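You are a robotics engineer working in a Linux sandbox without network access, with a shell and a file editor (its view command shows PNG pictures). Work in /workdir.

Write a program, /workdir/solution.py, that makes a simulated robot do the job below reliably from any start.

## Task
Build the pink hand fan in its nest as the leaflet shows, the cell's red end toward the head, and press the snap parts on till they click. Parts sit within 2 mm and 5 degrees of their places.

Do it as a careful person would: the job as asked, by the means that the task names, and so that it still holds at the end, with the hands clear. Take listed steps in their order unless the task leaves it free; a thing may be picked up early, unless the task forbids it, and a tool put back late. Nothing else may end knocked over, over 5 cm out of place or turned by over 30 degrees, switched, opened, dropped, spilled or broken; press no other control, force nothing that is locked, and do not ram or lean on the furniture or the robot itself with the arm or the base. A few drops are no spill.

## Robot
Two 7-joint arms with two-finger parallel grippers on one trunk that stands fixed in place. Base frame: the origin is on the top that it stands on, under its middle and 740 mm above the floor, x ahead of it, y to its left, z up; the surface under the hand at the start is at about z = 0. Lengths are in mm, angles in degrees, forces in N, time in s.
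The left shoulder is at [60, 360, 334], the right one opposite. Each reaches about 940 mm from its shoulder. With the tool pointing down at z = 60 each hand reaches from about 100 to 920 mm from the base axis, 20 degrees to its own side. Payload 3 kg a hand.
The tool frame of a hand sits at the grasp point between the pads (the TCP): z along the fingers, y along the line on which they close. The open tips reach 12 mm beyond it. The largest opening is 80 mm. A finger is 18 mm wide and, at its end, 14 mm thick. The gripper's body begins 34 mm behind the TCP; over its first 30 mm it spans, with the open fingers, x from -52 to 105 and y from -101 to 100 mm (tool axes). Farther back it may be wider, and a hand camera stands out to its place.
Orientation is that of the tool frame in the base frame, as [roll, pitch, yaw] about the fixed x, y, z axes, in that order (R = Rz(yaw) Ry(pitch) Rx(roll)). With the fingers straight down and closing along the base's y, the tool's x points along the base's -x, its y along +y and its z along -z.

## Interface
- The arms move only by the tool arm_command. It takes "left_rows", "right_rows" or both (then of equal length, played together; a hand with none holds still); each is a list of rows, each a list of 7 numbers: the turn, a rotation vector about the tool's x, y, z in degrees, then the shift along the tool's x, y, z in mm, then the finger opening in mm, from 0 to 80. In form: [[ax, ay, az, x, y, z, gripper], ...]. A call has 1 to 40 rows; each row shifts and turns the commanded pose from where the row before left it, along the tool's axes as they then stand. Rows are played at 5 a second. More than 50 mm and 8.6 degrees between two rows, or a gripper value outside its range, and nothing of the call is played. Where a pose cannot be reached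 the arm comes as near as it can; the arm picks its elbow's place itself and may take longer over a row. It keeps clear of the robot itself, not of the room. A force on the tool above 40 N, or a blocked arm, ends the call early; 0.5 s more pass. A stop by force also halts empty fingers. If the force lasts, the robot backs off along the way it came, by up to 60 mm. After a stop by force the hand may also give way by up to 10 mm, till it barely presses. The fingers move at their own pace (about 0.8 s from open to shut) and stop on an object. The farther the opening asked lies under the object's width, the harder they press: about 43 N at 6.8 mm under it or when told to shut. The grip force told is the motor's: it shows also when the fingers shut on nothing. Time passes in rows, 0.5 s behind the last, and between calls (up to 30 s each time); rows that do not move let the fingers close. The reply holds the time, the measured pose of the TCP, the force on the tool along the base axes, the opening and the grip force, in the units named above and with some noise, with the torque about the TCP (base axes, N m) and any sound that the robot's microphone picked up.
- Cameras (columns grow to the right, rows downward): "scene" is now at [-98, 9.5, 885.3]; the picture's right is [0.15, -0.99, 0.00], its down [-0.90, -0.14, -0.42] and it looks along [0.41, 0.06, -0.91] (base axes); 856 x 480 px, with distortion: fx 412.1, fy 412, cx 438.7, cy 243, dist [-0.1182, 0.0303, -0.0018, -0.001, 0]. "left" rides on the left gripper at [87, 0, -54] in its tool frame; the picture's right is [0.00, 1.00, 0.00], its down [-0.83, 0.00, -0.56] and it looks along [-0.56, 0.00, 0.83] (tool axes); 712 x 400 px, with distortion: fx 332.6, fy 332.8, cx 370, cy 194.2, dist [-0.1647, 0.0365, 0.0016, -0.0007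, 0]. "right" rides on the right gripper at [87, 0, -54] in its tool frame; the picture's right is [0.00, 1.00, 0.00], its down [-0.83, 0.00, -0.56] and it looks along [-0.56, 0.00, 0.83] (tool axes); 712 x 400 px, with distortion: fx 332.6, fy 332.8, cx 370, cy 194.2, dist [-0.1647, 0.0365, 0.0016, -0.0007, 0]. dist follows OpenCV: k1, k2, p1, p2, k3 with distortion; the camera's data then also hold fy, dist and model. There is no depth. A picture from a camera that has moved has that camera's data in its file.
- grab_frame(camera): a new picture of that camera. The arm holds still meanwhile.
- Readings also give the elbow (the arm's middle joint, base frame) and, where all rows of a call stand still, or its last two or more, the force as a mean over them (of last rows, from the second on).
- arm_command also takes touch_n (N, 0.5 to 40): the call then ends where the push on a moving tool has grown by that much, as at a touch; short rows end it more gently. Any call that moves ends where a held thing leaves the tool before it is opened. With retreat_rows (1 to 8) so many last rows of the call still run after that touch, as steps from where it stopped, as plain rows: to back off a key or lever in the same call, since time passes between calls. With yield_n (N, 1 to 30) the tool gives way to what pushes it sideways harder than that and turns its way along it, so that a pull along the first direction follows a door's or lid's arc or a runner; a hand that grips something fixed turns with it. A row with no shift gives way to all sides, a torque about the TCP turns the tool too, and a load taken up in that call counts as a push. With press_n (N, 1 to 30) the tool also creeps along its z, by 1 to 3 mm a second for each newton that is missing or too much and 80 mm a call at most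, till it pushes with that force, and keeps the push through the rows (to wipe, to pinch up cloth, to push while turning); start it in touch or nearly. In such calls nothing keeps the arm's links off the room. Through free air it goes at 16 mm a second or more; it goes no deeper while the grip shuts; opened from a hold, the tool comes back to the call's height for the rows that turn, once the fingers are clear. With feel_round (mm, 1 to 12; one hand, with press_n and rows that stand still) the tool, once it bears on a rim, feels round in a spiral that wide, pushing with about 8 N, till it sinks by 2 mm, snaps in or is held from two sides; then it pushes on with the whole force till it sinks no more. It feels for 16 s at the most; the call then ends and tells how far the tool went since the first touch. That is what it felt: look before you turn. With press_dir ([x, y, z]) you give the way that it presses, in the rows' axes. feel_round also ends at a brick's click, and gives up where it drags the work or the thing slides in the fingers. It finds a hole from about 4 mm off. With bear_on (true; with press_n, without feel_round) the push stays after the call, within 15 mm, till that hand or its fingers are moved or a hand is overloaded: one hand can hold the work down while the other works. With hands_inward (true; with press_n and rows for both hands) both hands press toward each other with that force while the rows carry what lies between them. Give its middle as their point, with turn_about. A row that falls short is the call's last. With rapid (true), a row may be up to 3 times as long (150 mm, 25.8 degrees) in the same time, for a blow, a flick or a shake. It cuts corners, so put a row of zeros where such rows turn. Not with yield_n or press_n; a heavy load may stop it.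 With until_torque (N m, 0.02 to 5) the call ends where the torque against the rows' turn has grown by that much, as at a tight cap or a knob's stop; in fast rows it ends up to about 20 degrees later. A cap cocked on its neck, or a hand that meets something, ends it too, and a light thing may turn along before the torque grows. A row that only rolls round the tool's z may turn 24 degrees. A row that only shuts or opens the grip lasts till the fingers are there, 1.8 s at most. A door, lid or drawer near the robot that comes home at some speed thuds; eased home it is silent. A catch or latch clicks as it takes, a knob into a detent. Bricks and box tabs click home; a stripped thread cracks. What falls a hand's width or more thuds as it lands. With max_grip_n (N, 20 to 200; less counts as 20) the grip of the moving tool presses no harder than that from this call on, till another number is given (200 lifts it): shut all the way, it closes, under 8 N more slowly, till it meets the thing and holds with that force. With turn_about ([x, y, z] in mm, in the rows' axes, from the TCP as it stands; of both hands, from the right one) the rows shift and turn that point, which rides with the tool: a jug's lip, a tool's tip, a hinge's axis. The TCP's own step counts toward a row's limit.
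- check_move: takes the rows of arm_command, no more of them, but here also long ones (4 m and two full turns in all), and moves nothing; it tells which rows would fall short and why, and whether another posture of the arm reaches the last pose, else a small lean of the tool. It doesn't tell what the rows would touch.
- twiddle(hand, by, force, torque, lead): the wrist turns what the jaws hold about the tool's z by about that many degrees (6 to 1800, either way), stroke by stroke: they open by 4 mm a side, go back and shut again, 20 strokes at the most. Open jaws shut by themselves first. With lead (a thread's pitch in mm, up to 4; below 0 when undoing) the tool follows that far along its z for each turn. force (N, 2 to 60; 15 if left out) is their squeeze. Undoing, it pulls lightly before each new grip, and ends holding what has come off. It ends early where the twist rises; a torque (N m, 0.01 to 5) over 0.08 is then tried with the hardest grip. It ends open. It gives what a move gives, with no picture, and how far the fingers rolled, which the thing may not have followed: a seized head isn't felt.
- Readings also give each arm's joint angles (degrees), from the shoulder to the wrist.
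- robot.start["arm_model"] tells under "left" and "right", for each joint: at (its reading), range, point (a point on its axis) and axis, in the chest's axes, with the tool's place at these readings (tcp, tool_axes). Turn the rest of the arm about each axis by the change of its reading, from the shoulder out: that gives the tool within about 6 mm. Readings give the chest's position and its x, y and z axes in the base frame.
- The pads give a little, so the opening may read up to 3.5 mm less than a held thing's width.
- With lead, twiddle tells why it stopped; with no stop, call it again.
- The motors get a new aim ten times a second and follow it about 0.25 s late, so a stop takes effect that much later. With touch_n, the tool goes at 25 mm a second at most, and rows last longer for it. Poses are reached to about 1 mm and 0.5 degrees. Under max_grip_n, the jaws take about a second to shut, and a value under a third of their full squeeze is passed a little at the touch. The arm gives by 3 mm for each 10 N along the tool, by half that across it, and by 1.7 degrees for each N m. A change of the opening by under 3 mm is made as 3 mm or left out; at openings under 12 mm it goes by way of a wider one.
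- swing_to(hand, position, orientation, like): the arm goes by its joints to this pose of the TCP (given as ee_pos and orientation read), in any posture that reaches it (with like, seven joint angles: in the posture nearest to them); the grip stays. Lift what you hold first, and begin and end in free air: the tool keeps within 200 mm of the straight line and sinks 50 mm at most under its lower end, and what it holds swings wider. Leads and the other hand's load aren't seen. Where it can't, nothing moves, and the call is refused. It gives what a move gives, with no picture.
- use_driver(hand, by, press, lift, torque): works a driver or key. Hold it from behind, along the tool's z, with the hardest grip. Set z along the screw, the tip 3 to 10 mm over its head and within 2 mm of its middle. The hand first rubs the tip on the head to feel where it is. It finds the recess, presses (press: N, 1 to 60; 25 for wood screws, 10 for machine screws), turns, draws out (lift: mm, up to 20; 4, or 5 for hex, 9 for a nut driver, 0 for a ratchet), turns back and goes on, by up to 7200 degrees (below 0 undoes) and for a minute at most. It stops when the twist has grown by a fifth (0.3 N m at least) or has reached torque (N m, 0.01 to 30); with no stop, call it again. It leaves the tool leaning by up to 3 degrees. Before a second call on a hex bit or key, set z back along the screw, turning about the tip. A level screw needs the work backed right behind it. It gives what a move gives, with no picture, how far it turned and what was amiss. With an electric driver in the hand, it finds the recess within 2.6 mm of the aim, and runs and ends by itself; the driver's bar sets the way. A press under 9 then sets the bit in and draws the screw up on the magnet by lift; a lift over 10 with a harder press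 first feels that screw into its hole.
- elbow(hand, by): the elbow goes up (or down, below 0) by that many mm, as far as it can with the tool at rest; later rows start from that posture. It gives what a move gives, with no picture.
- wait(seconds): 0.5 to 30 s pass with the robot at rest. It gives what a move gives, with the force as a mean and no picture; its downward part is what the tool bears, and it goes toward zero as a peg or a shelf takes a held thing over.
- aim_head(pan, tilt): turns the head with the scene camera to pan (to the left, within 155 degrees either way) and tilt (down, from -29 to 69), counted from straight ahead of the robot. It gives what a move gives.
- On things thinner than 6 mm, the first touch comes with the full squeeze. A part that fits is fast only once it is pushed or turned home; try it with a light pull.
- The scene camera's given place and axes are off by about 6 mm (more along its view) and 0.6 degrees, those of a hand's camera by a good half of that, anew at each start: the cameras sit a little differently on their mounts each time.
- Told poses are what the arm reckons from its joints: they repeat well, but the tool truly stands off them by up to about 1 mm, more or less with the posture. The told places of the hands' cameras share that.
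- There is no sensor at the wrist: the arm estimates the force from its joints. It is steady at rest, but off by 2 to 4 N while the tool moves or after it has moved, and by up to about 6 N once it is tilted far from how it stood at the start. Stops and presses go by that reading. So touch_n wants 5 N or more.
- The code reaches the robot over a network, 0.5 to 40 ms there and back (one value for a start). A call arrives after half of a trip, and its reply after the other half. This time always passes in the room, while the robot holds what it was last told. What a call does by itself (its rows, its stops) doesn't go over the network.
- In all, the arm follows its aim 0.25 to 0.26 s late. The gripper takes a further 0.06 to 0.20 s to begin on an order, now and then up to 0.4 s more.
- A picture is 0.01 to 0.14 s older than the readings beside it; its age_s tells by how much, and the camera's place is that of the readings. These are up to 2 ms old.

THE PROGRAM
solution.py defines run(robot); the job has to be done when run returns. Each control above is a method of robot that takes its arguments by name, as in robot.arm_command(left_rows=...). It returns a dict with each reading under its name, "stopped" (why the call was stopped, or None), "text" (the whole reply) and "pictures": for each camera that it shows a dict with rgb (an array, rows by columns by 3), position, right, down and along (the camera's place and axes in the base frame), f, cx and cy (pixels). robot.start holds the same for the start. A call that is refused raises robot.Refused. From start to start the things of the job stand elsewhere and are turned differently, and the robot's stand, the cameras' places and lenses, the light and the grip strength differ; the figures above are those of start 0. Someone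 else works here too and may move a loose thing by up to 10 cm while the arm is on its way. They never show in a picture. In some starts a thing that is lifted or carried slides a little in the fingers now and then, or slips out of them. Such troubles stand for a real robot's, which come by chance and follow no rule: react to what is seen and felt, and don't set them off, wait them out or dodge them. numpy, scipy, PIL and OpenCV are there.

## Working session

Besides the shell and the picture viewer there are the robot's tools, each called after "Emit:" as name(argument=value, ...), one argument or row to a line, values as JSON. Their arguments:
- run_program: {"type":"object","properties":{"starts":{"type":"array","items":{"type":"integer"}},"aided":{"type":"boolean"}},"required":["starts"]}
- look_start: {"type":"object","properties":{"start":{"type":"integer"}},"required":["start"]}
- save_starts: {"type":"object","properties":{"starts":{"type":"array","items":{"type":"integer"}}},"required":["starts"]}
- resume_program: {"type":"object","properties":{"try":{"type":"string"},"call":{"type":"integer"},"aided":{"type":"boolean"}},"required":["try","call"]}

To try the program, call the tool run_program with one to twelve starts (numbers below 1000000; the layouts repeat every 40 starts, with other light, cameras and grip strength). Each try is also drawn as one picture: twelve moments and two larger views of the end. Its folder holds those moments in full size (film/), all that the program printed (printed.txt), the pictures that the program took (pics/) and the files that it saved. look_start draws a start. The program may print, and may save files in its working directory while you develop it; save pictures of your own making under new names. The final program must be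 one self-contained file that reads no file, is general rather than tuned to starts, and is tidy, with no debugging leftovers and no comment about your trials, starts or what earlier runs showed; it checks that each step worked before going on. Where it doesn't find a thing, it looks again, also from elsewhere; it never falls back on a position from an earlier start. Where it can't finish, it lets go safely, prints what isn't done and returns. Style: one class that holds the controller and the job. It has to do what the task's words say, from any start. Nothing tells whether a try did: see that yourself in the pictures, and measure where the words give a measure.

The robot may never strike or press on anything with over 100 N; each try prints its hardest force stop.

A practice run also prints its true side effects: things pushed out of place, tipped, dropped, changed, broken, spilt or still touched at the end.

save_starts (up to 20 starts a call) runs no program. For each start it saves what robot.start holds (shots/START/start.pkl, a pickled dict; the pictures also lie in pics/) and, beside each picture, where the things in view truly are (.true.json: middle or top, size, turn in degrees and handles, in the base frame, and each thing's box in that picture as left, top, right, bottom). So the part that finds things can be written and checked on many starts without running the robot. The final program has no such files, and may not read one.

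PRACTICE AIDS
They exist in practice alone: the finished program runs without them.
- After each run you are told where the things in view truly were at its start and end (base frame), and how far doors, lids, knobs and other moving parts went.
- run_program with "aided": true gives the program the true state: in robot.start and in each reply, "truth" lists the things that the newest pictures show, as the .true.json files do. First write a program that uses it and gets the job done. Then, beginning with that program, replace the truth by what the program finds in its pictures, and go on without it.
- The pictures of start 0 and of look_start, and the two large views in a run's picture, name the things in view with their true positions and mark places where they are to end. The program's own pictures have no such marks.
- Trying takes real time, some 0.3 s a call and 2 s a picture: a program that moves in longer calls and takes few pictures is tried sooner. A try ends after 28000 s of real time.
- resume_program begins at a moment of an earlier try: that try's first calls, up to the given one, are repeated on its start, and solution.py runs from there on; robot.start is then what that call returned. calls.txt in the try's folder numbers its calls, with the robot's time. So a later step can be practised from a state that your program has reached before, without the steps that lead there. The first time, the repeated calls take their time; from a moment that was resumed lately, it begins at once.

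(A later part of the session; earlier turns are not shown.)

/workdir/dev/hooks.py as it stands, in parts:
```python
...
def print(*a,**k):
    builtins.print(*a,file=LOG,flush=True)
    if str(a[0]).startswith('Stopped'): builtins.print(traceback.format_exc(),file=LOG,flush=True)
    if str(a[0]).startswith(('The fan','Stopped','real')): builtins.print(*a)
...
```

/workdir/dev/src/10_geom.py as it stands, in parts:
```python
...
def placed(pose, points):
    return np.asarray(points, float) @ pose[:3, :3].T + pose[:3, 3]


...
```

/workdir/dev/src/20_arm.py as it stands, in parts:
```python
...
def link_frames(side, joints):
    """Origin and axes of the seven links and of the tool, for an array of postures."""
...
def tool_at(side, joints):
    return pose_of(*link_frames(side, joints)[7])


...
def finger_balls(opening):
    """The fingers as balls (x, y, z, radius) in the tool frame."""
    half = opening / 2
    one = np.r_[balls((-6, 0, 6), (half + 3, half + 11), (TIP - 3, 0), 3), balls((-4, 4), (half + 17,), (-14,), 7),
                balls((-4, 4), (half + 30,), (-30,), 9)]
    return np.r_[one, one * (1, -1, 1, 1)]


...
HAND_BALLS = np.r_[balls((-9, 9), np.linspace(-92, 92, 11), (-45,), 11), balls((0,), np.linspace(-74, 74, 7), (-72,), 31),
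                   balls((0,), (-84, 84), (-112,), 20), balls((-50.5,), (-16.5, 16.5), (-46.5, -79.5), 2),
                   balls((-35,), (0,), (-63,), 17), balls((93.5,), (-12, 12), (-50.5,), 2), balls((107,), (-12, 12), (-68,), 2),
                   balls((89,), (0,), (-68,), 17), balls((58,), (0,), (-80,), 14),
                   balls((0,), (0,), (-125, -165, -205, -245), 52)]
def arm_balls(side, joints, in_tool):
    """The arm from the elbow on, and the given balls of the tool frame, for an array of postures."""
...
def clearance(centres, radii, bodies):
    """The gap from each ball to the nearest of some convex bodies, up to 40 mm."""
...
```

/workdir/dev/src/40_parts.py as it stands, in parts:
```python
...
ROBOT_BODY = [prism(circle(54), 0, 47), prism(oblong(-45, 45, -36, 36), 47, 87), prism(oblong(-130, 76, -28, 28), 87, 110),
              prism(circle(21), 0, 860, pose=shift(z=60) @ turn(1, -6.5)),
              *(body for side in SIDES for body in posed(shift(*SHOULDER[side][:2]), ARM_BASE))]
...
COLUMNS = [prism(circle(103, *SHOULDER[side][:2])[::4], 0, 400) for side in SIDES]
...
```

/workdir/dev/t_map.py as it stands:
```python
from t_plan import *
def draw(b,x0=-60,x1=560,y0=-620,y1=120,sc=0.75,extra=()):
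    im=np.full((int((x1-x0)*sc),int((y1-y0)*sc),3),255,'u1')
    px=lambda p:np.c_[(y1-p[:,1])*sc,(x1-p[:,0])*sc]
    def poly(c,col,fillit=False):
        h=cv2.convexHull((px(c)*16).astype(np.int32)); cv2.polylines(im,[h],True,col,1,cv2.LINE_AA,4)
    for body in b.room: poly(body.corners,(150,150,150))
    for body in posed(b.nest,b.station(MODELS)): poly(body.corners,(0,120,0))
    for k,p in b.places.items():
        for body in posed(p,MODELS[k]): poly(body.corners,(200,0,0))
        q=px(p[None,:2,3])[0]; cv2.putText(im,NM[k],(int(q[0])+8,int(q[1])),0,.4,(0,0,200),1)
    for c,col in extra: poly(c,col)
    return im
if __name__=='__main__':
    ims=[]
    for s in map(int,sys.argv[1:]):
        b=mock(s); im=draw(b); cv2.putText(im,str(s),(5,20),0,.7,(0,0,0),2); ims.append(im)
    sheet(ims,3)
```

Emit:
run_program(
  starts=[1041,1055,1057,1059,1060,1064,1065,1066,1067,1070,1073,1074],
  aided=true,
)

```text
start 1041: the program ran to its end; ended at 790 s after 518 calls; force stops 0; side effects: none; picture: runs/043_start1041/film.png
truly, at the start (base frame, mm): fan back shell middle [292.0, 597.0, 10.0], turned 92.0 degrees; small fan motor middle [201.0, 20.0, 13.0], turned 104.0 degrees; motor clamp ring middle [413.0, 218.0, 5.0], turned 90.0 degrees; six-bladed rotor middle [386.0, 119.0, 7.0], turned -103.0 degrees; front guard middle [422.0, 842.0, 16.0], turned -20.0 degrees; guard badge middle [58.0, 188.0, 5.0], turned -56.0 degrees; rechargeable cell middle [436.0, 282.0, 9.0], turned 45.0 degrees; push button middle [160.0, 157.0, 5.0], turned -120.0 degrees; hand fan leaflet middle [594.0, 402.0, 133.0], turned -89.0 degrees; unfinished fan middle [466.0, -148.0, 34.0], turned -87.0 degrees; unfinished fan middle [381.0, -63.0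, 34.0], turned -93.0 degrees; cell rest middle [288.0, 265.0, 9.0], turned -90.0 degrees; unfinished fan middle [466.0, -228.0, 34.0], turned -92.0 degrees; unfinished fan middle [291.0, -149.0, 34.0], turned -85.0 degrees
truly, at the end (base frame, mm): fan back shell middle [353.0, 429.0, 20.0], turned -90.0 degrees; motor clamp ring middle [413.0, 429.0, 24.0], turned 130.0 degrees; six-bladed rotor middle [413.0, 430.0, 37.0], turned -30.0 degrees; front guard middle [413.0, 429.0, 40.0], turned -80.0 degrees; guard badge middle [413.0, 429.0, 53.0], turned 149.0 degrees; handle shell middle [304.0, 430.0, 29.0], turned -90.0 degrees; push button middle [345.0, 429.0, 43.0], turned -15.0 degrees
The fan is built.
real 849 cpu 166

start 1055: the program ran to its end; ended at 537 s after 438 calls; force stops 0; side effects: none; picture: runs/043_start1055/film.png
truly, at the start (base frame, mm): fan back shell middle [354.0, 202.0, 10.0], turned -72.0 degrees; small fan motor middle [177.0, -11.0, 13.0], turned -102.0 degrees; switch board middle [474.0, -227.0, 10.0], turned 118.0 degrees; motor clamp ring middle [498.0, -296.0, 5.0], turned 95.0 degrees; six-bladed rotor middle [127.0, -233.0, 7.0], turned 5.0 degrees; front guard middle [590.0, 398.0, 16.0], turned -133.0 degrees; guard badge middle [359.0, -223.0, 5.0], turned -113.0 degrees; rechargeable cell middle [410.0, 44.0, 19.0], turned 96.0 degrees; handle shell middle [375.0, 362.0, 9.0], turned -180.0 degrees; push button middle [452.0, -114.0, 5.0], turned -137.0 degrees; hand fan leaflet middle [607.0, 40.0, 133.0], turned -86.0 degrees; unfinished fan middle [381.0, -463.0, 34.0], turned -93.0 degrees; unfinished fan middle [466.0, -547.0, 34.0], turned -87.0 degrees; unfinished fan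 middle [466.0, -628.0, 34.0], turned -92.0 degrees
truly, at the end (base frame, mm): fan back shell middle [354.0, 30.0, 20.0], turned -90.0 degrees; switch board middle [342.0, 30.0, 34.0], turned -90.0 degrees; six-bladed rotor middle [414.0, 30.0, 37.0], turned 151.0 degrees; front guard middle [414.0, 30.0, 40.0], turned -173.0 degrees; guard badge middle [414.0, 30.0, 53.0], turned -93.0 degrees; rechargeable cell middle [288.0, 30.0, 24.0], turned -90.0 degrees; handle shell middle [305.0, 30.0, 29.0], turned -90.0 degrees; push button middle [346.0, 30.0, 43.0], turned -116.0 degrees
The fan is built.
real 615 cpu 60

start 1057: the program ran to its end; ended at 608 s after 477 calls; force stops 0; side effects: none; picture: runs/043_start1057/film.png
truly, at the start (base frame, mm): fan back shell middle [227.0, 223.0, 10.0], turned -76.0 degrees; small fan motor middle [59.0, -153.0, 13.0], turned -37.0 degrees; switch board middle [165.0, 26.0, 16.0], turned 167.0 degrees; motor clamp ring middle [379.0, -70.0, 5.0], turned -111.0 degrees; six-bladed rotor middle [322.0, -209.0, 7.0], turned -51.0 degrees; front guard middle [487.0, 422.0, 16.0], turned 112.0 degrees; guard badge middle [56.0, -237.0, 5.0], turned -179.0 degrees; rechargeable cell middle [312.0, 78.0, 19.0], turned -74.0 degrees; handle shell middle [307.0, 403.0, 9.0], turned -171.0 degrees; push button middle [408.0, -338.0, 5.0], turned 129.0 degrees; hand fan leaflet middle [557.0, 77.0, 133.0], turned -88.0 degrees
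truly, at the end (base frame, mm): fan back shell middle [303.0, 80.0, 20.0], turned -90.0 degrees; switch board middle [292.0, 80.0, 34.0], turned -90.0 degrees; six-bladed rotor middle [363.0, 80.0, 37.0], turned -29.0 degrees; front guard middle [363.0, 80.0, 40.0], turned 52.0 degrees; guard badge middle [363.0, 80.0, 53.0], turned -101.0 degrees; handle shell middle [255.0, 80.0, 29.0], turned -90.0 degrees; push button middle [296.0, 80.0, 43.0], turned -151.0 degrees
The fan is built.
real 667 cpu 75

start 1059: the program ran to its end; ended at 567 s after 460 calls; force stops 0; side effects: none; picture: runs/043_start1059/film.png
truly, at the start (base frame, mm): fan back shell middle [356.0, 191.0, 10.0], turned -90.0 degrees; small fan motor middle [196.0, 54.0, 13.0], turned 171.0 degrees; switch board middle [387.0, -139.0, 13.0], turned -71.0 degrees; motor clamp ring middle [244.0, -352.0, 5.0], turned 130.0 degrees; six-bladed rotor middle [433.0, -346.0, 7.0], turned 17.0 degrees; front guard middle [604.0, 365.0, 16.0], turned -96.0 degrees; guard badge middle [227.0, -164.0, 5.0], turned -111.0 degrees; rechargeable cell middle [262.0, -21.0, 19.0], turned -140.0 degrees; handle shell middle [420.0, 353.0, 9.0], turned 22.0 degrees; push button middle [466.0, -183.0, 5.0], turned 17.0 degrees; hand fan leaflet middle [598.0, -32.0, 133.0], turned -89.0 degrees; unfinished fan middle [381.0, -463.0, 34.0], turned -93.0 degrees; cell rest middle [327.0, -116.0, 9.0], turned -91.0 degrees; unfinished fan middle [466.0, -548.0, 34.0], turned -87.0 degrees
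truly, at the end (base frame, mm): fan back shell middle [353.0, 29.0, 20.0], turned -90.0 degrees; motor clamp ring middle [413.0, 29.0, 24.0], turned -90.0 degrees; six-bladed rotor middle [413.0, 30.0, 37.0], turned 32.0 degrees; front guard middle [413.0, 29.0, 40.0], turned -96.0 degrees; guard badge middle [413.0, 29.0, 53.0], turned -30.0 degrees; handle shell middle [305.0, 29.0, 29.0], turned -90.0 degrees; push button middle [346.0, 30.0, 43.0], turned 8.0 degrees
The fan is built.
real 641 cpu 75

start 1060: the program ran to its end; ended at 706 s after 542 calls; force stops 0; side effects: none; picture: runs/043_start1060/film.png
truly, at the start (base frame, mm): fan back shell middle [319.0, 152.0, 10.0], turned -94.0 degrees; small fan motor middle [118.0, -174.0, 13.0], turned -112.0 degrees; switch board middle [345.0, -116.0, 10.0], turned 83.0 degrees; motor clamp ring middle [380.0, -180.0, 5.0], turned 97.0 degrees; six-bladed rotor middle [335.0, -390.0, 7.0], turned 110.0 degrees; front guard middle [380.0, 350.0, 16.0], turned -14.0 degrees; guard badge middle [519.0, -299.0, 5.0], turned 118.0 degrees; rechargeable cell middle [385.0, -249.0, 9.0], turned -27.0 degrees; handle shell middle [189.0, 291.0, 9.0], turned 180.0 degrees; push button middle [152.0, -297.0, 5.0], turned -110.0 degrees; hand fan leaflet middle [577.0, -20.0, 133.0], turned -90.0 degrees; unfinished fan middle [331.0, -513.0, 34.0], turned -93.0 degrees; unfinished fan middle [416.0, -597.0, 34.0], turned -87.0 degrees; cell rest middle [238.0, -185.0, 9.0], turned -90.0 degrees; unfinished fan middle [241.0, -599.0, 34.0], turned -85.0 degrees; unfinished fan middle [416.0, -678.0, 34.0], turned -92.0 degrees
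truly, at the end (base frame, mm): fan back shell middle [303.0, -20.0, 20.0], turned -90.0 degrees; motor clamp ring middle [363.0, -19.0, 24.0], turned 122.0 degrees; six-bladed rotor middle [363.0, -19.0, 37.0], turned 150.0 degrees; front guard middle [363.0, -19.0, 40.0], turned -53.0 degrees; guard badge middle [363.0, -19.0, 53.0], turned 38.0 degrees; handle shell middle [254.0, -20.0, 29.0], turned -90.0 degrees; push button middle [295.0, -19.0, 43.0], turned -15.0 degrees
The fan is built.
real 747 cpu 95

start 1064: the program ran to its end; ended at 575 s after 463 calls; force stops 0; side effects: none; picture: runs/043_start1064/film.png
truly, at the start (base frame, mm): fan back shell middle [299.0, 273.0, 10.0], turned -83.0 degrees; small fan motor middle [166.0, -115.0, 13.0], turned 106.0 degrees; switch board middle [308.0, -251.0, 10.0], turned 131.0 degrees; motor clamp ring middle [115.0, 44.0, 5.0], turned -153.0 degrees; six-bladed rotor middle [422.0, -45.0, 7.0], turned 117.0 degrees; front guard middle [491.0, 475.0, 16.0], turned -93.0 degrees; guard badge middle [217.0, -257.0, 5.0], turned -108.0 degrees; rechargeable cell middle [199.0, 80.0, 9.0], turned -178.0 degrees; handle shell middle [300.0, 497.0, 9.0], turned 139.0 degrees; push button middle [426.0, -222.0, 5.0], turned 144.0 degrees; hand fan leaflet middle [623.0, 116.0, 133.0], turned -90.0 degrees; unfinished fan middle [381.0, -363.0, 34.0], turned -93.0 degrees; unfinished fan middle [466.0, -447.0, 34.0], turned -87.0 degrees; cell rest middle [288.0, -35.0, 9.0], turned -90.0 degrees
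truly, at the end (base frame, mm): fan back shell middle [354.0, 130.0, 20.0], turned -90.0 degrees; switch board middle [341.0, 131.0, 34.0], turned -88.0 degrees; motor clamp ring middle [414.0, 130.0, 24.0], turned 127.0 degrees; six-bladed rotor middle [414.0, 130.0, 37.0], turned 151.0 degrees; front guard middle [414.0, 130.0, 40.0], turned -113.0 degrees; guard badge middle [414.0, 130.0, 53.0], turned -8.0 degrees; handle shell middle [305.0, 130.0, 29.0], turned -90.0 degrees; push button middle [345.0, 131.0, 43.0], turned 124.0 degrees
The fan is built.
real 636 cpu 66

start 1065: the program ran to its end; ended at 552 s after 437 calls; force stops 0; side effects: none; picture: runs/043_start1065/film.png
truly, at the start (base frame, mm): fan back shell middle [358.0, 191.0, 10.0], turned -86.0 degrees; small fan motor middle [130.0, -263.0, 13.0], turned -141.0 degrees; switch board middle [208.0, 170.0, 10.0], turned -58.0 degrees; motor clamp ring middle [563.0, -244.0, 5.0], turned 42.0 degrees; six-bladed rotor middle [146.0, -56.0, 7.0], turned -12.0 degrees; front guard middle [522.0, 414.0, 16.0], turned -87.0 degrees; guard badge middle [307.0, -348.0, 5.0], turned 127.0 degrees; rechargeable cell middle [327.0, -66.0, 9.0], turned 109.0 degrees; handle shell middle [287.0, 329.0, 9.0], turned -87.0 degrees; push button middle [404.0, -271.0, 5.0], turned -164.0 degrees; hand fan leaflet middle [600.0, 45.0, 133.0], turned -93.0 degrees; cell rest middle [288.0, -135.0, 9.0], turned -90.0 degrees; unfinished fan middle [381.0, -463.0, 34.0], turned -93.0 degrees
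truly, at the end (base frame, mm): fan back shell middle [354.0, 31.0, 20.0], turned -90.0 degrees; switch board middle [342.0, 31.0, 34.0], turned -90.0 degrees; six-bladed rotor middle [414.0, 31.0, 37.0], turned 151.0 degrees; front guard middle [414.0, 31.0, 40.0], turned -127.0 degrees; guard badge middle [414.0, 31.0, 53.0], turned 147.0 degrees; rechargeable cell middle [288.0, 30.0, 24.0], turned -90.0 degrees; handle shell middle [305.0, 31.0, 29.0], turned -90.0 degrees; push button middle [346.0, 31.0, 43.0], turned -123.0 degrees
The fan is built.
real 633 cpu 67

start 1066: the program ran to its end; ended at 517 s after 442 calls; force stops 1, the hardest at 40 N; side effects: none; picture: runs/043_start1066/film.png
truly, at the start (base frame, mm): fan back shell middle [368.0, 74.0, 10.0], turned -88.0 degrees; small fan motor middle [381.0, -231.0, 13.0], turned 59.0 degrees; switch board middle [468.0, -272.0, 10.0], turned 148.0 degrees; motor clamp ring middle [568.0, -427.0, 5.0], turned 113.0 degrees; six-bladed rotor middle [468.0, -375.0, 7.0], turned -160.0 degrees; front guard middle [492.0, 293.0, 16.0], turned 173.0 degrees; guard badge middle [307.0, -420.0, 5.0], turned 56.0 degrees; rechargeable cell middle [198.0, -106.0, 14.0], turned -93.0 degrees; handle shell middle [198.0, 221.0, 9.0], turned -95.0 degrees; push button middle [196.0, -147.0, 5.0], turned -30.0 degrees; hand fan leaflet middle [617.0, -2.0, 133.0], turned -88.0 degrees; unfinished fan middle [381.0, -563.0, 34.0], turned -93.0 degrees; cell rest middle [288.0, -235.0, 9.0], turned -90.0 degrees; unfinished fan middle [291.0, -649.0, 34.0], turned -85.0 degrees; unfinished fan middle [466.0, -647.0, 34.0], turned -87.0 degrees; unfinished fan middle [291.0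, -722.0, 34.0], turned -94.0 degrees
truly, at the end (base frame, mm): fan back shell middle [353.0, -70.0, 20.0], turned -90.0 degrees; motor clamp ring middle [413.0, -69.0, 24.0], turned 113.0 degrees; six-bladed rotor middle [413.0, -69.0, 37.0], turned -89.0 degrees; front guard middle [413.0, -69.0, 40.0], turned 173.0 degrees; guard badge middle [413.0, -69.0, 53.0], turned -143.0 degrees; handle shell middle [305.0, -70.0, 29.0], turned -90.0 degrees; push button middle [345.0, -69.0, 43.0], turned 91.0 degrees
The fan is built.
real 576 cpu 55

start 1067: the program ran to its end; ended at 646 s after 485 calls; force stops 0; side effects: none; picture: runs/043_start1067/film.png
truly, at the start (base frame, mm): fan back shell middle [336.0, 606.0, 10.0], turned 82.0 degrees; switch board middle [262.0, 237.0, 14.0], turned 73.0 degrees; motor clamp ring middle [355.0, 16.0, 5.0], turned -71.0 degrees; six-bladed rotor middle [556.0, 118.0, 7.0], turned -12.0 degrees; front guard middle [508.0, 816.0, 16.0], turned 53.0 degrees; guard badge middle [166.0, 140.0, 5.0], turned 108.0 degrees; rechargeable cell middle [339.0, 379.0, 19.0], turned -176.0 degrees; push button middle [347.0, 247.0, 5.0], turned -170.0 degrees; unfinished fan middle [381.0, -63.0, 34.0], turned -93.0 degrees; hand fan leaflet middle [627.0, 430.0, 133.0], turned -90.0 degrees; unfinished fan middle [466.0, -148.0, 34.0], turned -87.0 degrees; unfinished fan middle [466.0, -228.0, 34.0], turned -92.0 degrees; unfinished fan middle [291.0, -149.0, 34.0], turned -85.0 degrees; cell rest middle [207.0, 265.0, 9.0], turned -94.0 degrees; unfinished fan middle [291.0, -222.0, 34.0], turned -94.0 degrees
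truly, at the end (base frame, mm): fan back shell middle [353.0, 430.0, 20.0], turned -90.0 degrees; motor clamp ring middle [413.0, 429.0, 24.0], turned 9.0 degrees; six-bladed rotor middle [413.0, 429.0, 37.0], turned 30.0 degrees; front guard middle [413.0, 429.0, 40.0], turned 33.0 degrees; guard badge middle [413.0, 429.0, 53.0], turned 68.0 degrees; handle shell middle [304.0, 430.0, 29.0], turned -90.0 degrees; push button middle [345.0, 430.0, 43.0], turned 50.0 degrees
The fan is built.
real 714 cpu 83

start 1070: the program ran to its end; ended at 629 s after 470 calls; force stops 1, the hardest at 40 N; side effects: none; picture: runs/043_start1070/film.png
truly, at the start (base frame, mm): fan back shell middle [313.0, 295.0, 10.0], turned -90.0 degrees; switch board middle [267.0, -243.0, 10.0], turned -28.0 degrees; motor clamp ring middle [367.0, -191.0, 5.0], turned 55.0 degrees; six-bladed rotor middle [219.0, -269.0, 7.0], turned -67.0 degrees; front guard middle [320.0, 547.0, 16.0], turned 104.0 degrees; guard badge middle [154.0, 39.0, 5.0], turned -160.0 degrees; rechargeable cell middle [453.0, 3.0, 9.0], turned 148.0 degrees; handle shell middle [290.0, 402.0, 9.0], turned -75.0 degrees; push button middle [431.0, -67.0, 5.0], turned -94.0 degrees; hand fan leaflet middle [617.0, 89.0, 133.0], turned -88.0 degrees; cell rest middle [288.0, -35.0, 9.0], turned -90.0 degrees; unfinished fan middle [381.0, -363.0, 34.0], turned -93.0 degrees
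truly, at the end (base frame, mm): fan back shell middle [354.0, 130.0, 20.0], turned -90.0 degrees; switch board middle [342.0, 130.0, 34.0], turned -90.0 degrees; six-bladed rotor middle [414.0, 130.0, 37.0], turned -32.0 degrees; front guard middle [414.0, 130.0, 40.0], turned 24.0 degrees; guard badge middle [414.0, 130.0, 53.0], turned 40.0 degrees; rechargeable cell middle [288.0, 130.0, 24.0], turned -90.0 degrees; handle shell middle [305.0, 130.0, 29.0], turned -90.0 degrees; push button middle [346.0, 130.0, 43.0], turned -74.0 degrees
The fan is built.
real 704 cpu 95

start 1073: the program ran to its end; ended at 560 s after 482 calls; force stops 0; side effects: none; picture: runs/043_start1073/film.png
truly, at the start (base frame, mm): fan back shell middle [122.0, 91.0, 10.0], turned -2.0 degrees; small fan motor middle [278.0, 46.0, 13.0], turned -86.0 degrees; switch board middle [322.0, -434.0, 10.0], turned -174.0 degrees; motor clamp ring middle [396.0, -232.0, 5.0], turned 19.0 degrees; six-bladed rotor middle [528.0, -384.0, 7.0], turned -106.0 degrees; front guard middle [404.0, 88.0, 16.0], turned -87.0 degrees; guard badge middle [477.0, -231.0, 5.0], turned -108.0 degrees; rechargeable cell middle [210.0, -264.0, 14.0], turned -5.0 degrees; handle shell middle [309.0, 168.0, 9.0], turned -9.0 degrees; push button middle [378.0, -311.0, 5.0], turned -58.0 degrees; hand fan leaflet middle [627.0, -70.0, 133.0], turned -90.0 degrees; unfinished fan middle [381.0, -563.0, 34.0], turned -93.0 degrees; unfinished fan middle [466.0, -647.0, 34.0], turned -87.0 degrees; unfinished fan middle [291.0, -649.0, 34.0], turned -85.0 degrees; cell rest middle [213.0, -237.0, 9.0], turned -105.0 degrees; unfinished fan middle [466.0, -728.0, 34.0], turned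 -92.0 degrees
truly, at the end (base frame, mm): fan back shell middle [354.0, -70.0, 20.0], turned -90.0 degrees; six-bladed rotor middle [413.0, -70.0, 37.0], turned -30.0 degrees; front guard middle [414.0, -70.0, 40.0], turned -127.0 degrees; guard badge middle [414.0, -70.0, 53.0], turned -88.0 degrees; rechargeable cell middle [288.0, -70.0, 24.0], turned -90.0 degrees; handle shell middle [305.0, -70.0, 29.0], turned -90.0 degrees; push button middle [346.0, -70.0, 43.0], turned 1.0 degrees
The fan is built.
real 648 cpu 64

start 1074: the program ran to its end; ended at 529 s after 435 calls; force stops 2, the hardest at 40 N; side effects: none; picture: runs/043_start1074/film.png
truly, at the start (base frame, mm): fan back shell middle [349.0, 191.0, 10.0], turned -88.0 degrees; small fan motor middle [487.0, -73.0, 13.0], turned -18.0 degrees; switch board middle [254.0, -203.0, 10.0], turned -115.0 degrees; motor clamp ring middle [193.0, -208.0, 5.0], turned -95.0 degrees; six-bladed rotor middle [236.0, -307.0, 7.0], turned 156.0 degrees; front guard middle [478.0, 345.0, 16.0], turned -69.0 degrees; guard badge middle [163.0, -2.0, 5.0], turned -107.0 degrees; rechargeable cell middle [436.0, 85.0, 19.0], turned 171.0 degrees; handle shell middle [242.0, 359.0, 9.0], turned 60.0 degrees; push button middle [414.0, -367.0, 5.0], turned 18.0 degrees; hand fan leaflet middle [627.0, 30.0, 133.0], turned -90.0 degrees; unfinished fan middle [381.0, -463.0, 34.0], turned -93.0 degrees; unfinished fan middle [466.0, -547.0, 34.0], turned -87.0 degrees; unfinished fan middle [466.0, -628.0, 34.0], turned -92.0 degrees
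truly, at the end (base frame, mm): fan back shell middle [354.0, 30.0, 20.0], turned -90.0 degrees; switch board middle [342.0, 30.0, 34.0], turned -90.0 degrees; motor clamp ring middle [414.0, 30.0, 24.0], turned -95.0 degrees; six-bladed rotor middle [413.0, 30.0, 37.0], turned -92.0 degrees; front guard middle [414.0, 30.0, 40.0], turned -107.0 degrees; guard badge middle [414.0, 30.0, 53.0], turned -82.0 degrees; handle shell middle [305.0, 30.0, 29.0], turned -90.0 degrees; push button middle [346.0, 30.0, 43.0], turned 77.0 degrees
The fan is built.
real 602 cpu 68
```

```bash
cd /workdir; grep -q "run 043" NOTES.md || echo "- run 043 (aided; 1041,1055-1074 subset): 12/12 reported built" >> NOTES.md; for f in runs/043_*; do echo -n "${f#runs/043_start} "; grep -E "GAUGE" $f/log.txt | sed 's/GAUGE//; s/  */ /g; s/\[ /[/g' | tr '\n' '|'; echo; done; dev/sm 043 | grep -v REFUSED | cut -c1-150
```

```text
1041  released [2. -1.] [0. 1.] 0.0 0 [24.0, 44.0]| pressed [1.3 -1.3] [0. 0.] 0.0 0 [24.0, 44.0]| final [-0.2 -0.6] [0. 0.] 0.0 0 [24.0, 44.0]|
1055  released [1.5 -0. ] [0. 0.] 0.0 0 [24.0, 44.0]| pressed [1.2 0.1] [0. 1.] 0.0 0 [24.0, 44.0]| final [0.3 -0.1] [0. 0.] 0.0 0 [24.0, 44.0]|
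1057  released [1.2 -0.1] [0. 0.] 0.0 0 [24.0, 44.0]| pressed [0.4 -0.1] [0. 1.] 0.0 0 [24.0, 44.0]| final [0.1 0. ] [1. 0.] 0.0 0 [24.0, 44.0]|
1059  released [0.2 -1.4] [0. 0.] 0.0 0 [24.0, 44.0]| pressed [1.8 -1.5] [0. 0.] 0.0 0 [24.0, 44.0]| final [-0.1 0. ] [1. 1.] 0.0 0 [24.0, 44.0]|
1060  released [-2.9 -0.2] [0. 0.] 0.0 0 [24.0, 44.0]| pressed [-0.6 0. ] [-1. 1.] 0.0 0 [24.0, 44.0]| final [-0.3 -0.2] [0. 1.] 0.0 0 [24.0, 44.0]|
1064  released [-0.9 -1.5] [0. 0.] 0.0 0 [24.0, 44.0]| pressed [0. -0.4] [0. 0.] 0.0 0 [24.0, 44.0]| final [-0.4 0.8] [-1. 1.] 2.0 0 [24.0, 44.0]|
1065  released [-1.8 -0.3] [1. 0.] 0.0 0 [24.0, 44.0]| pressed [0.2 -0.4] [0. 0.] 0.0 0 [24.0, 44.0]| final [0.2 -0.2] [0. 0.] 0.0 0 [24.0, 44.0]|
1066  released [-1. -0.5] [1. -1.] 0.0 0 [24.0, 44.0]| pressed [0.4 -0.8] [0. 0.] 0.0 0 [24.0, 44.0]| final [-0.4 -0.3] [0. 1.] 0.0 0 [24.0, 44.0]|
1067  released [1.2 -0.3] [0. 0.] 0.0 0 [24.0, 44.0]| pressed [0.6 -0.5] [0. 0.] -2.0 0 [24.0, 44.0]| final [0.2 -0.2] [0. 0.] -1.0 0 [24.0, 44.0]|
1070  released [-1.6 -0.1] [0. 0.] 0.0 0 [24.0, 44.0]| pressed [-0. -0.5] [0. 0.] 0.0 0 [24.0, 44.0]| final [0.2 0. ] [0. 0.] 0.0 0 [24.0, 44.0]|
1073  released [-1.6 0.2] [0. 0.] 0.0 0 [24.0, 44.0]| pressed [0.3 -0.1] [0. 0.] 0.0 0 [24.0, 44.0]| final [0.3 -0.5] [0. 0.] 0.0 0 [24.0, 44.0]|
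1074  released [-1.7 0.3] [-1. 0.] 0.0 0 [24.0, 44.0]| pressed [0. 0.1] [-1. 0.] 0.0 0 [24.0, 44.0]| final [0.1 0.2] [0. 0.] 0.0 0 [24.0, 44.0]|
## 043_start1041
 search -> True
 grip back shell None 0.6
  route left [ 67. 178.  63.] None 0 1.2
  route left [ 63. 176.  63.] None 0 1.4
  route left [ 67. 178.  63.] None 0 2.0
  route left [ 58. 175.  63.] None 0 1.0
 search -> True
## 043_start1055
  HEARD snap 403
## 043_start1057
  STOP 256 swing_to stopped : the arm was blocked (arm near the robot's body)
  HEARD snap 329
## 043_start1059
 unsure badge False
 search -> True
  HEARD snap 424
## 043_start1060
  STOP 234 swing_to stopped : the held thing left the tool
 insert False ([363.0, -21.0, 41.0], [25.0, 57.0], -53.0, 0)
 grip front guard None 2.1
 take False 454 29.9 0.2
  HEARD snap 498
## 043_start1064
  STOP 120 swing_to stopped : the held thing left the tool
 insert False ([177.0, -110.0, 13.0], [0.0, 25.0], 113.0, 0)
## 043_start1065
  HEARD snap 401
## 043_start1066
 take False 82 48.9 0.0
  STOP 138 arm_command stopped in row 10 : the force on the tool passed its limit at 40 N 
## 043_start1067
 search -> True
 take False 148 39.4 0.1
## 043_start1070
  route left [120. 563. 128.] None 0 0.3
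 search -> True
 take False 118 39.1 0.1
 take False 131 39.1 0.1
  STOP 172 arm_command stopped in row 10 : the force on the tool passed its limit at 40 N 
  HEARD snap 201
## 043_start1073
  STOP 331 arm_command stopped in row 4 : the held thing left the tool
 take False 333 0.0 24.7
  STOP 346 arm_command stopped in row 1 : the held thing left the tool
 take False 347 0.0 24.4
 slide False [-0.    2.75  0.  ] [-0.03  0.32  0.3   0.31] ('TRUE', [-0.7, -0.8, 12.0], 0, -89)
 slide False [-0.    2.75  0.  ] [-0.03  0.31  0.3   0.3 ] ('TRUE', [-0.7, -0.8, 12.0], 0, -89)
 slide False [-0.    2.75  0.  ] [-0.03  0.32  0.31  0.31] ('TRUE', [-0.7, -0.8, 12.0], 0, -89)
 insert False ([346.0, -70.0, 90.0], [85.0, 94.0], 1.0, 0)
## 043_start1074
  STOP 153 arm_command stopped in row 1 : the force on the tool passed its limit at 40 N 
  STOP 154 arm_command stopped in row 1 : the force on the tool passed its limit at 40 N 
```

```bash
cd /workdir; f(){ grep -B$4 -A$5 -m1 "$3" runs/$1_start$2/log.txt | cut -c1-210; echo; }; f 043 1057 "was blocked" 5 4; f 041 1006 "was blocked" 5 4;  f 043 1060 "left the tool" 0 16; f 043 1066 "passed its" 3 4; f 043 1070 "passed its" 3 6; f 043 1074 "passed its" 4 5
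```

```text
  REFUSED swing_to left [  60. -206.   59.] [62, 18, 0, 144, -19, 2, 33] [88, 32, -6, 134, -36, -17, 23] it found no way there; nothing
  REFUSED swing_to left [  60. -206.   59.] [75, 25, -2, 139, -27, -7, 28] [88, 32, -6, 134, -36, -17, 23] it found no way there; nothing
  REFUSED swing_to left [  60. -206.   59.] [82, 28, -5, 138, -29, -13, 24] [88, 32, -6, 134, -36, -17, 23] it found no way there; nothing
 grip badge ('left', 559, 'aside', 51, -88, 28, '', '', '', [106, 34, -23, 133, -41, -18, 45]) 1.1
  REFUSED swing_to left [  55. -207.   59.] [82, 28, -5, 138, -29, -13, 24] [106, 34, -23, 133, -41, -18, 45] it found no way there; nothing
  swing left [  88. -198.   60.] [ 94.  31. -14. 136. -35. -15.  34.] [ -8.  -2.   7.   2.   8.   2. -11.] stopped (left hand): the arm was blocked (arm near the robot's body); the commanded pose is now the mea
  STOP 256 swing_to stopped (left hand): the arm was blocked (arm near the robot's body); the commanded pose is now the measured one
 grip badge ('left', 580, 'aside', 51, -88, 22, '', '', '', [86, 30, -3, 130, -51, -4, 47]) 1.5
 fit badge [  56.45 -233.08    2.  ] 0 tilt 2 0.91 67
 grip badge ('left', 529, 'aside', 51, -88, 22, '', '', '', [84, 30, -2, 130, -52, -4, 47]) 0.9

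  swing left [ 100. -210.   79.] [ 71.  29.  10. 136. -20. -11.   2.] [-2.  0.  3.  0.  8. -0. -8.] None
  REFUSED swing_to left [  91. -209.   59.] [69, 29, 13, 137, -12, -11, -6] [83, 32, -2, 135, -24, -16, 13] it found no way there; nothing
  REFUSED swing_to left [  96. -210.   67.] [69, 29, 13, 137, -12, -11, -6] [76, 31, 6, 136, -18, -14, 3] it found no way there; nothing
  REFUSED swing_to left [  91. -209.   59.] [61, 29, 17, 133, -14, -3, -9] [83, 32, -2, 135, -24, -16, 13] it found no way there; nothing
  REFUSED swing_to left [  91. -209.   59.] [72, 30, 8, 135, -12, -10, -5] [83, 32, -2, 135, -24, -16, 13] it found no way there; nothing
  swing left [ 107. -212.   64.] [ 78.  31.   3. 135. -18. -13.   4.] [-5. -1.  5. -0.  7.  2. -9.] stopped (left hand): the arm was blocked (arm near the robot's body); the commanded pose is now the measured o
  STOP 376 swing_to stopped (left hand): the arm was blocked (arm near the robot's body); the commanded pose is now the measured one
 grip push button ('left', 569, 'aside', 30, -103, 22, '', '', '', [71, 31, 16, 133, 15, -4, -35]) 1.1
 fit push button [  88.5  -237.72    0.  ] 0 tilt 0 1.0 48
 grip push button ('left', 565, 'aside', 30, -103, 22, '', '', '', [72, 31, 16, 133, 20, -4, -39]) 1.1

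  swing left [363. -21. 111.] [ 52.  13.  -1. 140.   1.  27.  51.] [-1.  0.  1. -0. -1.  0.  1.] stopped (left hand): the held thing left the tool; the commanded pose is now the measured one
  STOP 234 swing_to stopped (left hand): the held thing left the tool; the commanded pose is now the measured one
 insert False ([363.0, -21.0, 41.0], [25.0, 57.0], -53.0, 0)
 grip front guard None 2.1
 fit front guard [344.99 -21.03  38.2 ] 0 tilt 3 0.29 80
 fit front guard [340.38 -20.09  37.46] 0 tilt 11 0.21 63
 fit front guard [363.35 -21.15  25.51] 0 tilt 1 0.79 223
 grip front guard ('right', 404, 'aside', 43, 0, 1, '', '', '', [50, 9, -2, 146, -1, 25, 49]) 0.4
 fit front guard [347.79 -21.2   38.44] 0 tilt 1 0.28 82
 fit front guard [340.37 -22.8   42.38] -2 tilt 10 0.22 59
 fit front guard [362.81 -20.95  25.63] 0 tilt 0 0.79 234
 grip front guard ('right', 402, 'aside', 43, 0, 0, '', '', '', [48, 9, 1, 146, -1, 25, 49]) 0.5
 take True 250 28.2 42.4
 handy? front guard [362. 130.] 0 ('right', 16, np.True_)
 lower 0.6 [[0.2, -0.5, 0.2], [-0.1, -0.3, -0.0], [0.3, 0.2, 8.6]] [-1.6  0.   0.8] 257
 aside front guard True [362.61 130.11   0.5 ]
 grip front guard ('right', 17, 'direct', 43, 1, 0, '', '', '', [56, 27, 2, 121, -2, 32, 59]) 0.8

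 take True 130 22.7 28.4
 slide True [0. 0. 0.] [0.75 0.75 0.75 0.75] ('TRUE', [-0.8, 0.0, 5.8], 1, -31)
 fan [-0.13  0.27  0.31 -0.05] [ 0.08 -0.67 -0.2 ]
  STOP 138 arm_command stopped in row 10 (left hand): the force on the tool passed its limit at 40 N (the readings are from after the stop); the commanded pose is now the measured one
 lower -0.3 [[-0.3, -0.5, 0.0], [-0.2, 0.3, -0.2], [0.2, 0.5, 2.7]] [1.1 1.3 2.5] 138
 press False -0.4/4 -0.4/7 -0.4/9 -0.4/14 -0.4/16 -0.4/5 [0.09 0.25]
 insert True ([414.0, -70.0, 25.0], [13.0, 38.0], 59.0, 0)
===== clamp ring 146 200.9

 take True 164 22.7 42.5
 slide True [ 0. -0.  0.] [0.8 0.8 0.8 0.8] ('TRUE', [-0.6, -0.5, 5.4], 1, -78)
 fan [ 0.24  0.29  0.   -0.05] [-0.38  0.55  0.1 ]
  STOP 172 arm_command stopped in row 10 (left hand): the force on the tool passed its limit at 40 N (the readings are from after the stop); the commanded pose is now the measured one
 lower -0.4 [[0.4, 0.6, 0.0], [0.3, 0.4, 0.3], [0.5, -0.0, 2.6]] [ 0.2 -0.3  1.3] 172
 press False -0.4/4 -0.4/6 -0.4/10 -0.4/12 -0.5/18 -0.4/2 [ 0.88 -0.34]
 insert True ([414.0, 130.0, 25.0], [13.0, 38.0], -168.0, 0)
===== clamp ring 180 307.8
 grip clamp ring ('left', 29, 'direct', 49, -20, 0, '', '', '', [60, 37, 0, 107, 0, 35, 41]) 1.6
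 fit clamp ring [ 366.19 -191.31   -0.  ] 0 tilt 0 0.71 85

 take True 138 33.0 41.0
 slide True [0. 0. 0.] [0.71 0.71 0.71 0.71] ('TRUE', [1.2, 0.0, 9.1], 0, -5)
 fan [ 0.12  0.07  0.27 -0.  ] [-0.14  0.79  0.13]
 lower 1.0 [[0.2, -0.2, 0.7], [0.2, 0.5, -0.3], [0.1, -0.0, 4.0]] [-2.   0.1 -0.9] 146
  STOP 153 arm_command stopped in row 1 (left hand): the force on the tool passed its limit at 40 N (the readings are from after the stop); the commanded pose is now the measured one
  STOP 154 arm_command stopped in row 1 (left hand): the force on the tool passed its limit at 40 N (the readings are from after the stop); the commanded pose is now the measured one
 press True 1.0/1 0.9/4 0.9/6 0.8/11 0.8/13 0.7/16 0.5/-1 0.4/0 [ 0.36 -0.53]
 insert True ([413.0, 31.0, 24.0], [19.0, 29.0], -95.0, 0)
===== rotor 156 222.3
 grip rotor ('left', 118, 'direct', 40, -114, 0, '', '', '', [58, 47, 20, 92, -21, 45, -27]) 0.5
```

```bash
cd /workdir/dev; cat > t_tmp.py <<'E'
from replay import *
names=['mast foot','block','slab','mast','Lbase','Lshoulder','Rbase','Rshoulder']
for q in ([86,29,-7,138,-27,-13,23],[73,30,8,135,-11,-11,-5],[94,31,-14,136,-35,-15,34],[88,32,-6,134,-36,-17,23],[83,32,-2,135,-24,-16,13],[76,31,6,136,-18,-14,3],[82,28,-5,138,-29,-13,24],[72,30,8,135,-12,-10,-5],[84,30,-2,130,-52,-4,47],[72,31,16,133,20,-4,-39]):
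    q=np.array(q,float); c,r=arm_balls('left',q,np.r_[HAND_BALLS,finger_balls(50)]); out=[]
    for n,b in list(zip(names,ROBOT_BODY))+[('Rcol',COLUMNS[1])]:
        g=clearance(c,r,[b]); i=g.argmin()
        if g[i]<39: out.append(f'{n} {g[i]:.0f} #{i} {c[i].round().astype(int).tolist()}')
    F=link_frames('left',q); T=tool_at('left',q); cam=placed(T,(89,0,-68)); el,wr=F[3][0],F[5][0]; L=np.linspace(el,wr,30)
    print(q.astype(int).tolist(),out,'cam-forearm',norm(L-cam,axis=1).min().round())
E
python t_tmp.py; grep -h "blocked" ../runs/*/log.txt | grep swing_to | cut -c1-110 | sed 's/STOP [0-9]*//' | sort | uniq -c; grep -n "arm near\|blocked" ../runs/043_start1057/calls.txt | head -3
```

```text
[86, 29, -7, 138, -27, -13, 23] ['slab 34 #47 [91, -64, 80]', 'mast 24 #8 [93, -13, 209]'] cam-forearm 143.0
[73, 30, 8, 135, -11, -11, -5] ['mast 19 #8 [79, -44, 220]', 'Rcol 23 #40 [99, -238, 137]'] cam-forearm 139.0
[94, 31, -14, 136, -35, -15, 34] ['block 32 #47 [71, -70, 74]', 'slab 27 #8 [92, -16, 202]', 'mast 23 #8 [92, -16, 202]', 'Rcol 35 #40 [79, -221, 123]'] cam-forearm 148.0
[88, 32, -6, 134, -36, -17, 23] ['slab 23 #8 [79, -26, 198]', 'mast 11 #8 [79, -26, 198]', 'Rcol 21 #42 [74, -235, 129]'] cam-forearm 143.0
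[83, 32, -2, 135, -24, -16, 13] ['slab 23 #8 [80, -28, 198]', 'mast 13 #8 [80, -28, 198]', 'Rcol 24 #40 [76, -233, 125]'] cam-forearm 140.0
[76, 31, 6, 136, -18, -14, 3] ['slab 32 #8 [70, -30, 207]', 'mast 6 #8 [70, -30, 207]', 'Rcol 26 #40 [73, -230, 129]'] cam-forearm 139.0
[82, 28, -5, 138, -29, -13, 24] ['slab 35 #49 [116, -80, 94]', 'mast 38 #8 [107, -12, 215]'] cam-forearm 144.0
[72, 30, 8, 135, -12, -10, -5] ['mast 26 #8 [86, -43, 219]', 'Rcol 28 #40 [107, -236, 134]'] cam-forearm 139.0
[84, 30, -2, 130, -52, -4, 47] ['mast 30 #8 [89, -45, 221]', 'Rcol 16 #40 [45, -240, 128]'] cam-forearm 156.0
[72, 31, 16, 133, 20, -4, -39] ['slab 39 #7 [115, -43, 214]', 'mast 10 #8 [35, -78, 235]', 'Rcol 21 #40 [75, -235, 119]'] cam-forearm 151.0
      5    swing_to stopped (left hand): the arm was blocked (arm near the robot's body); the commanded pose i
```

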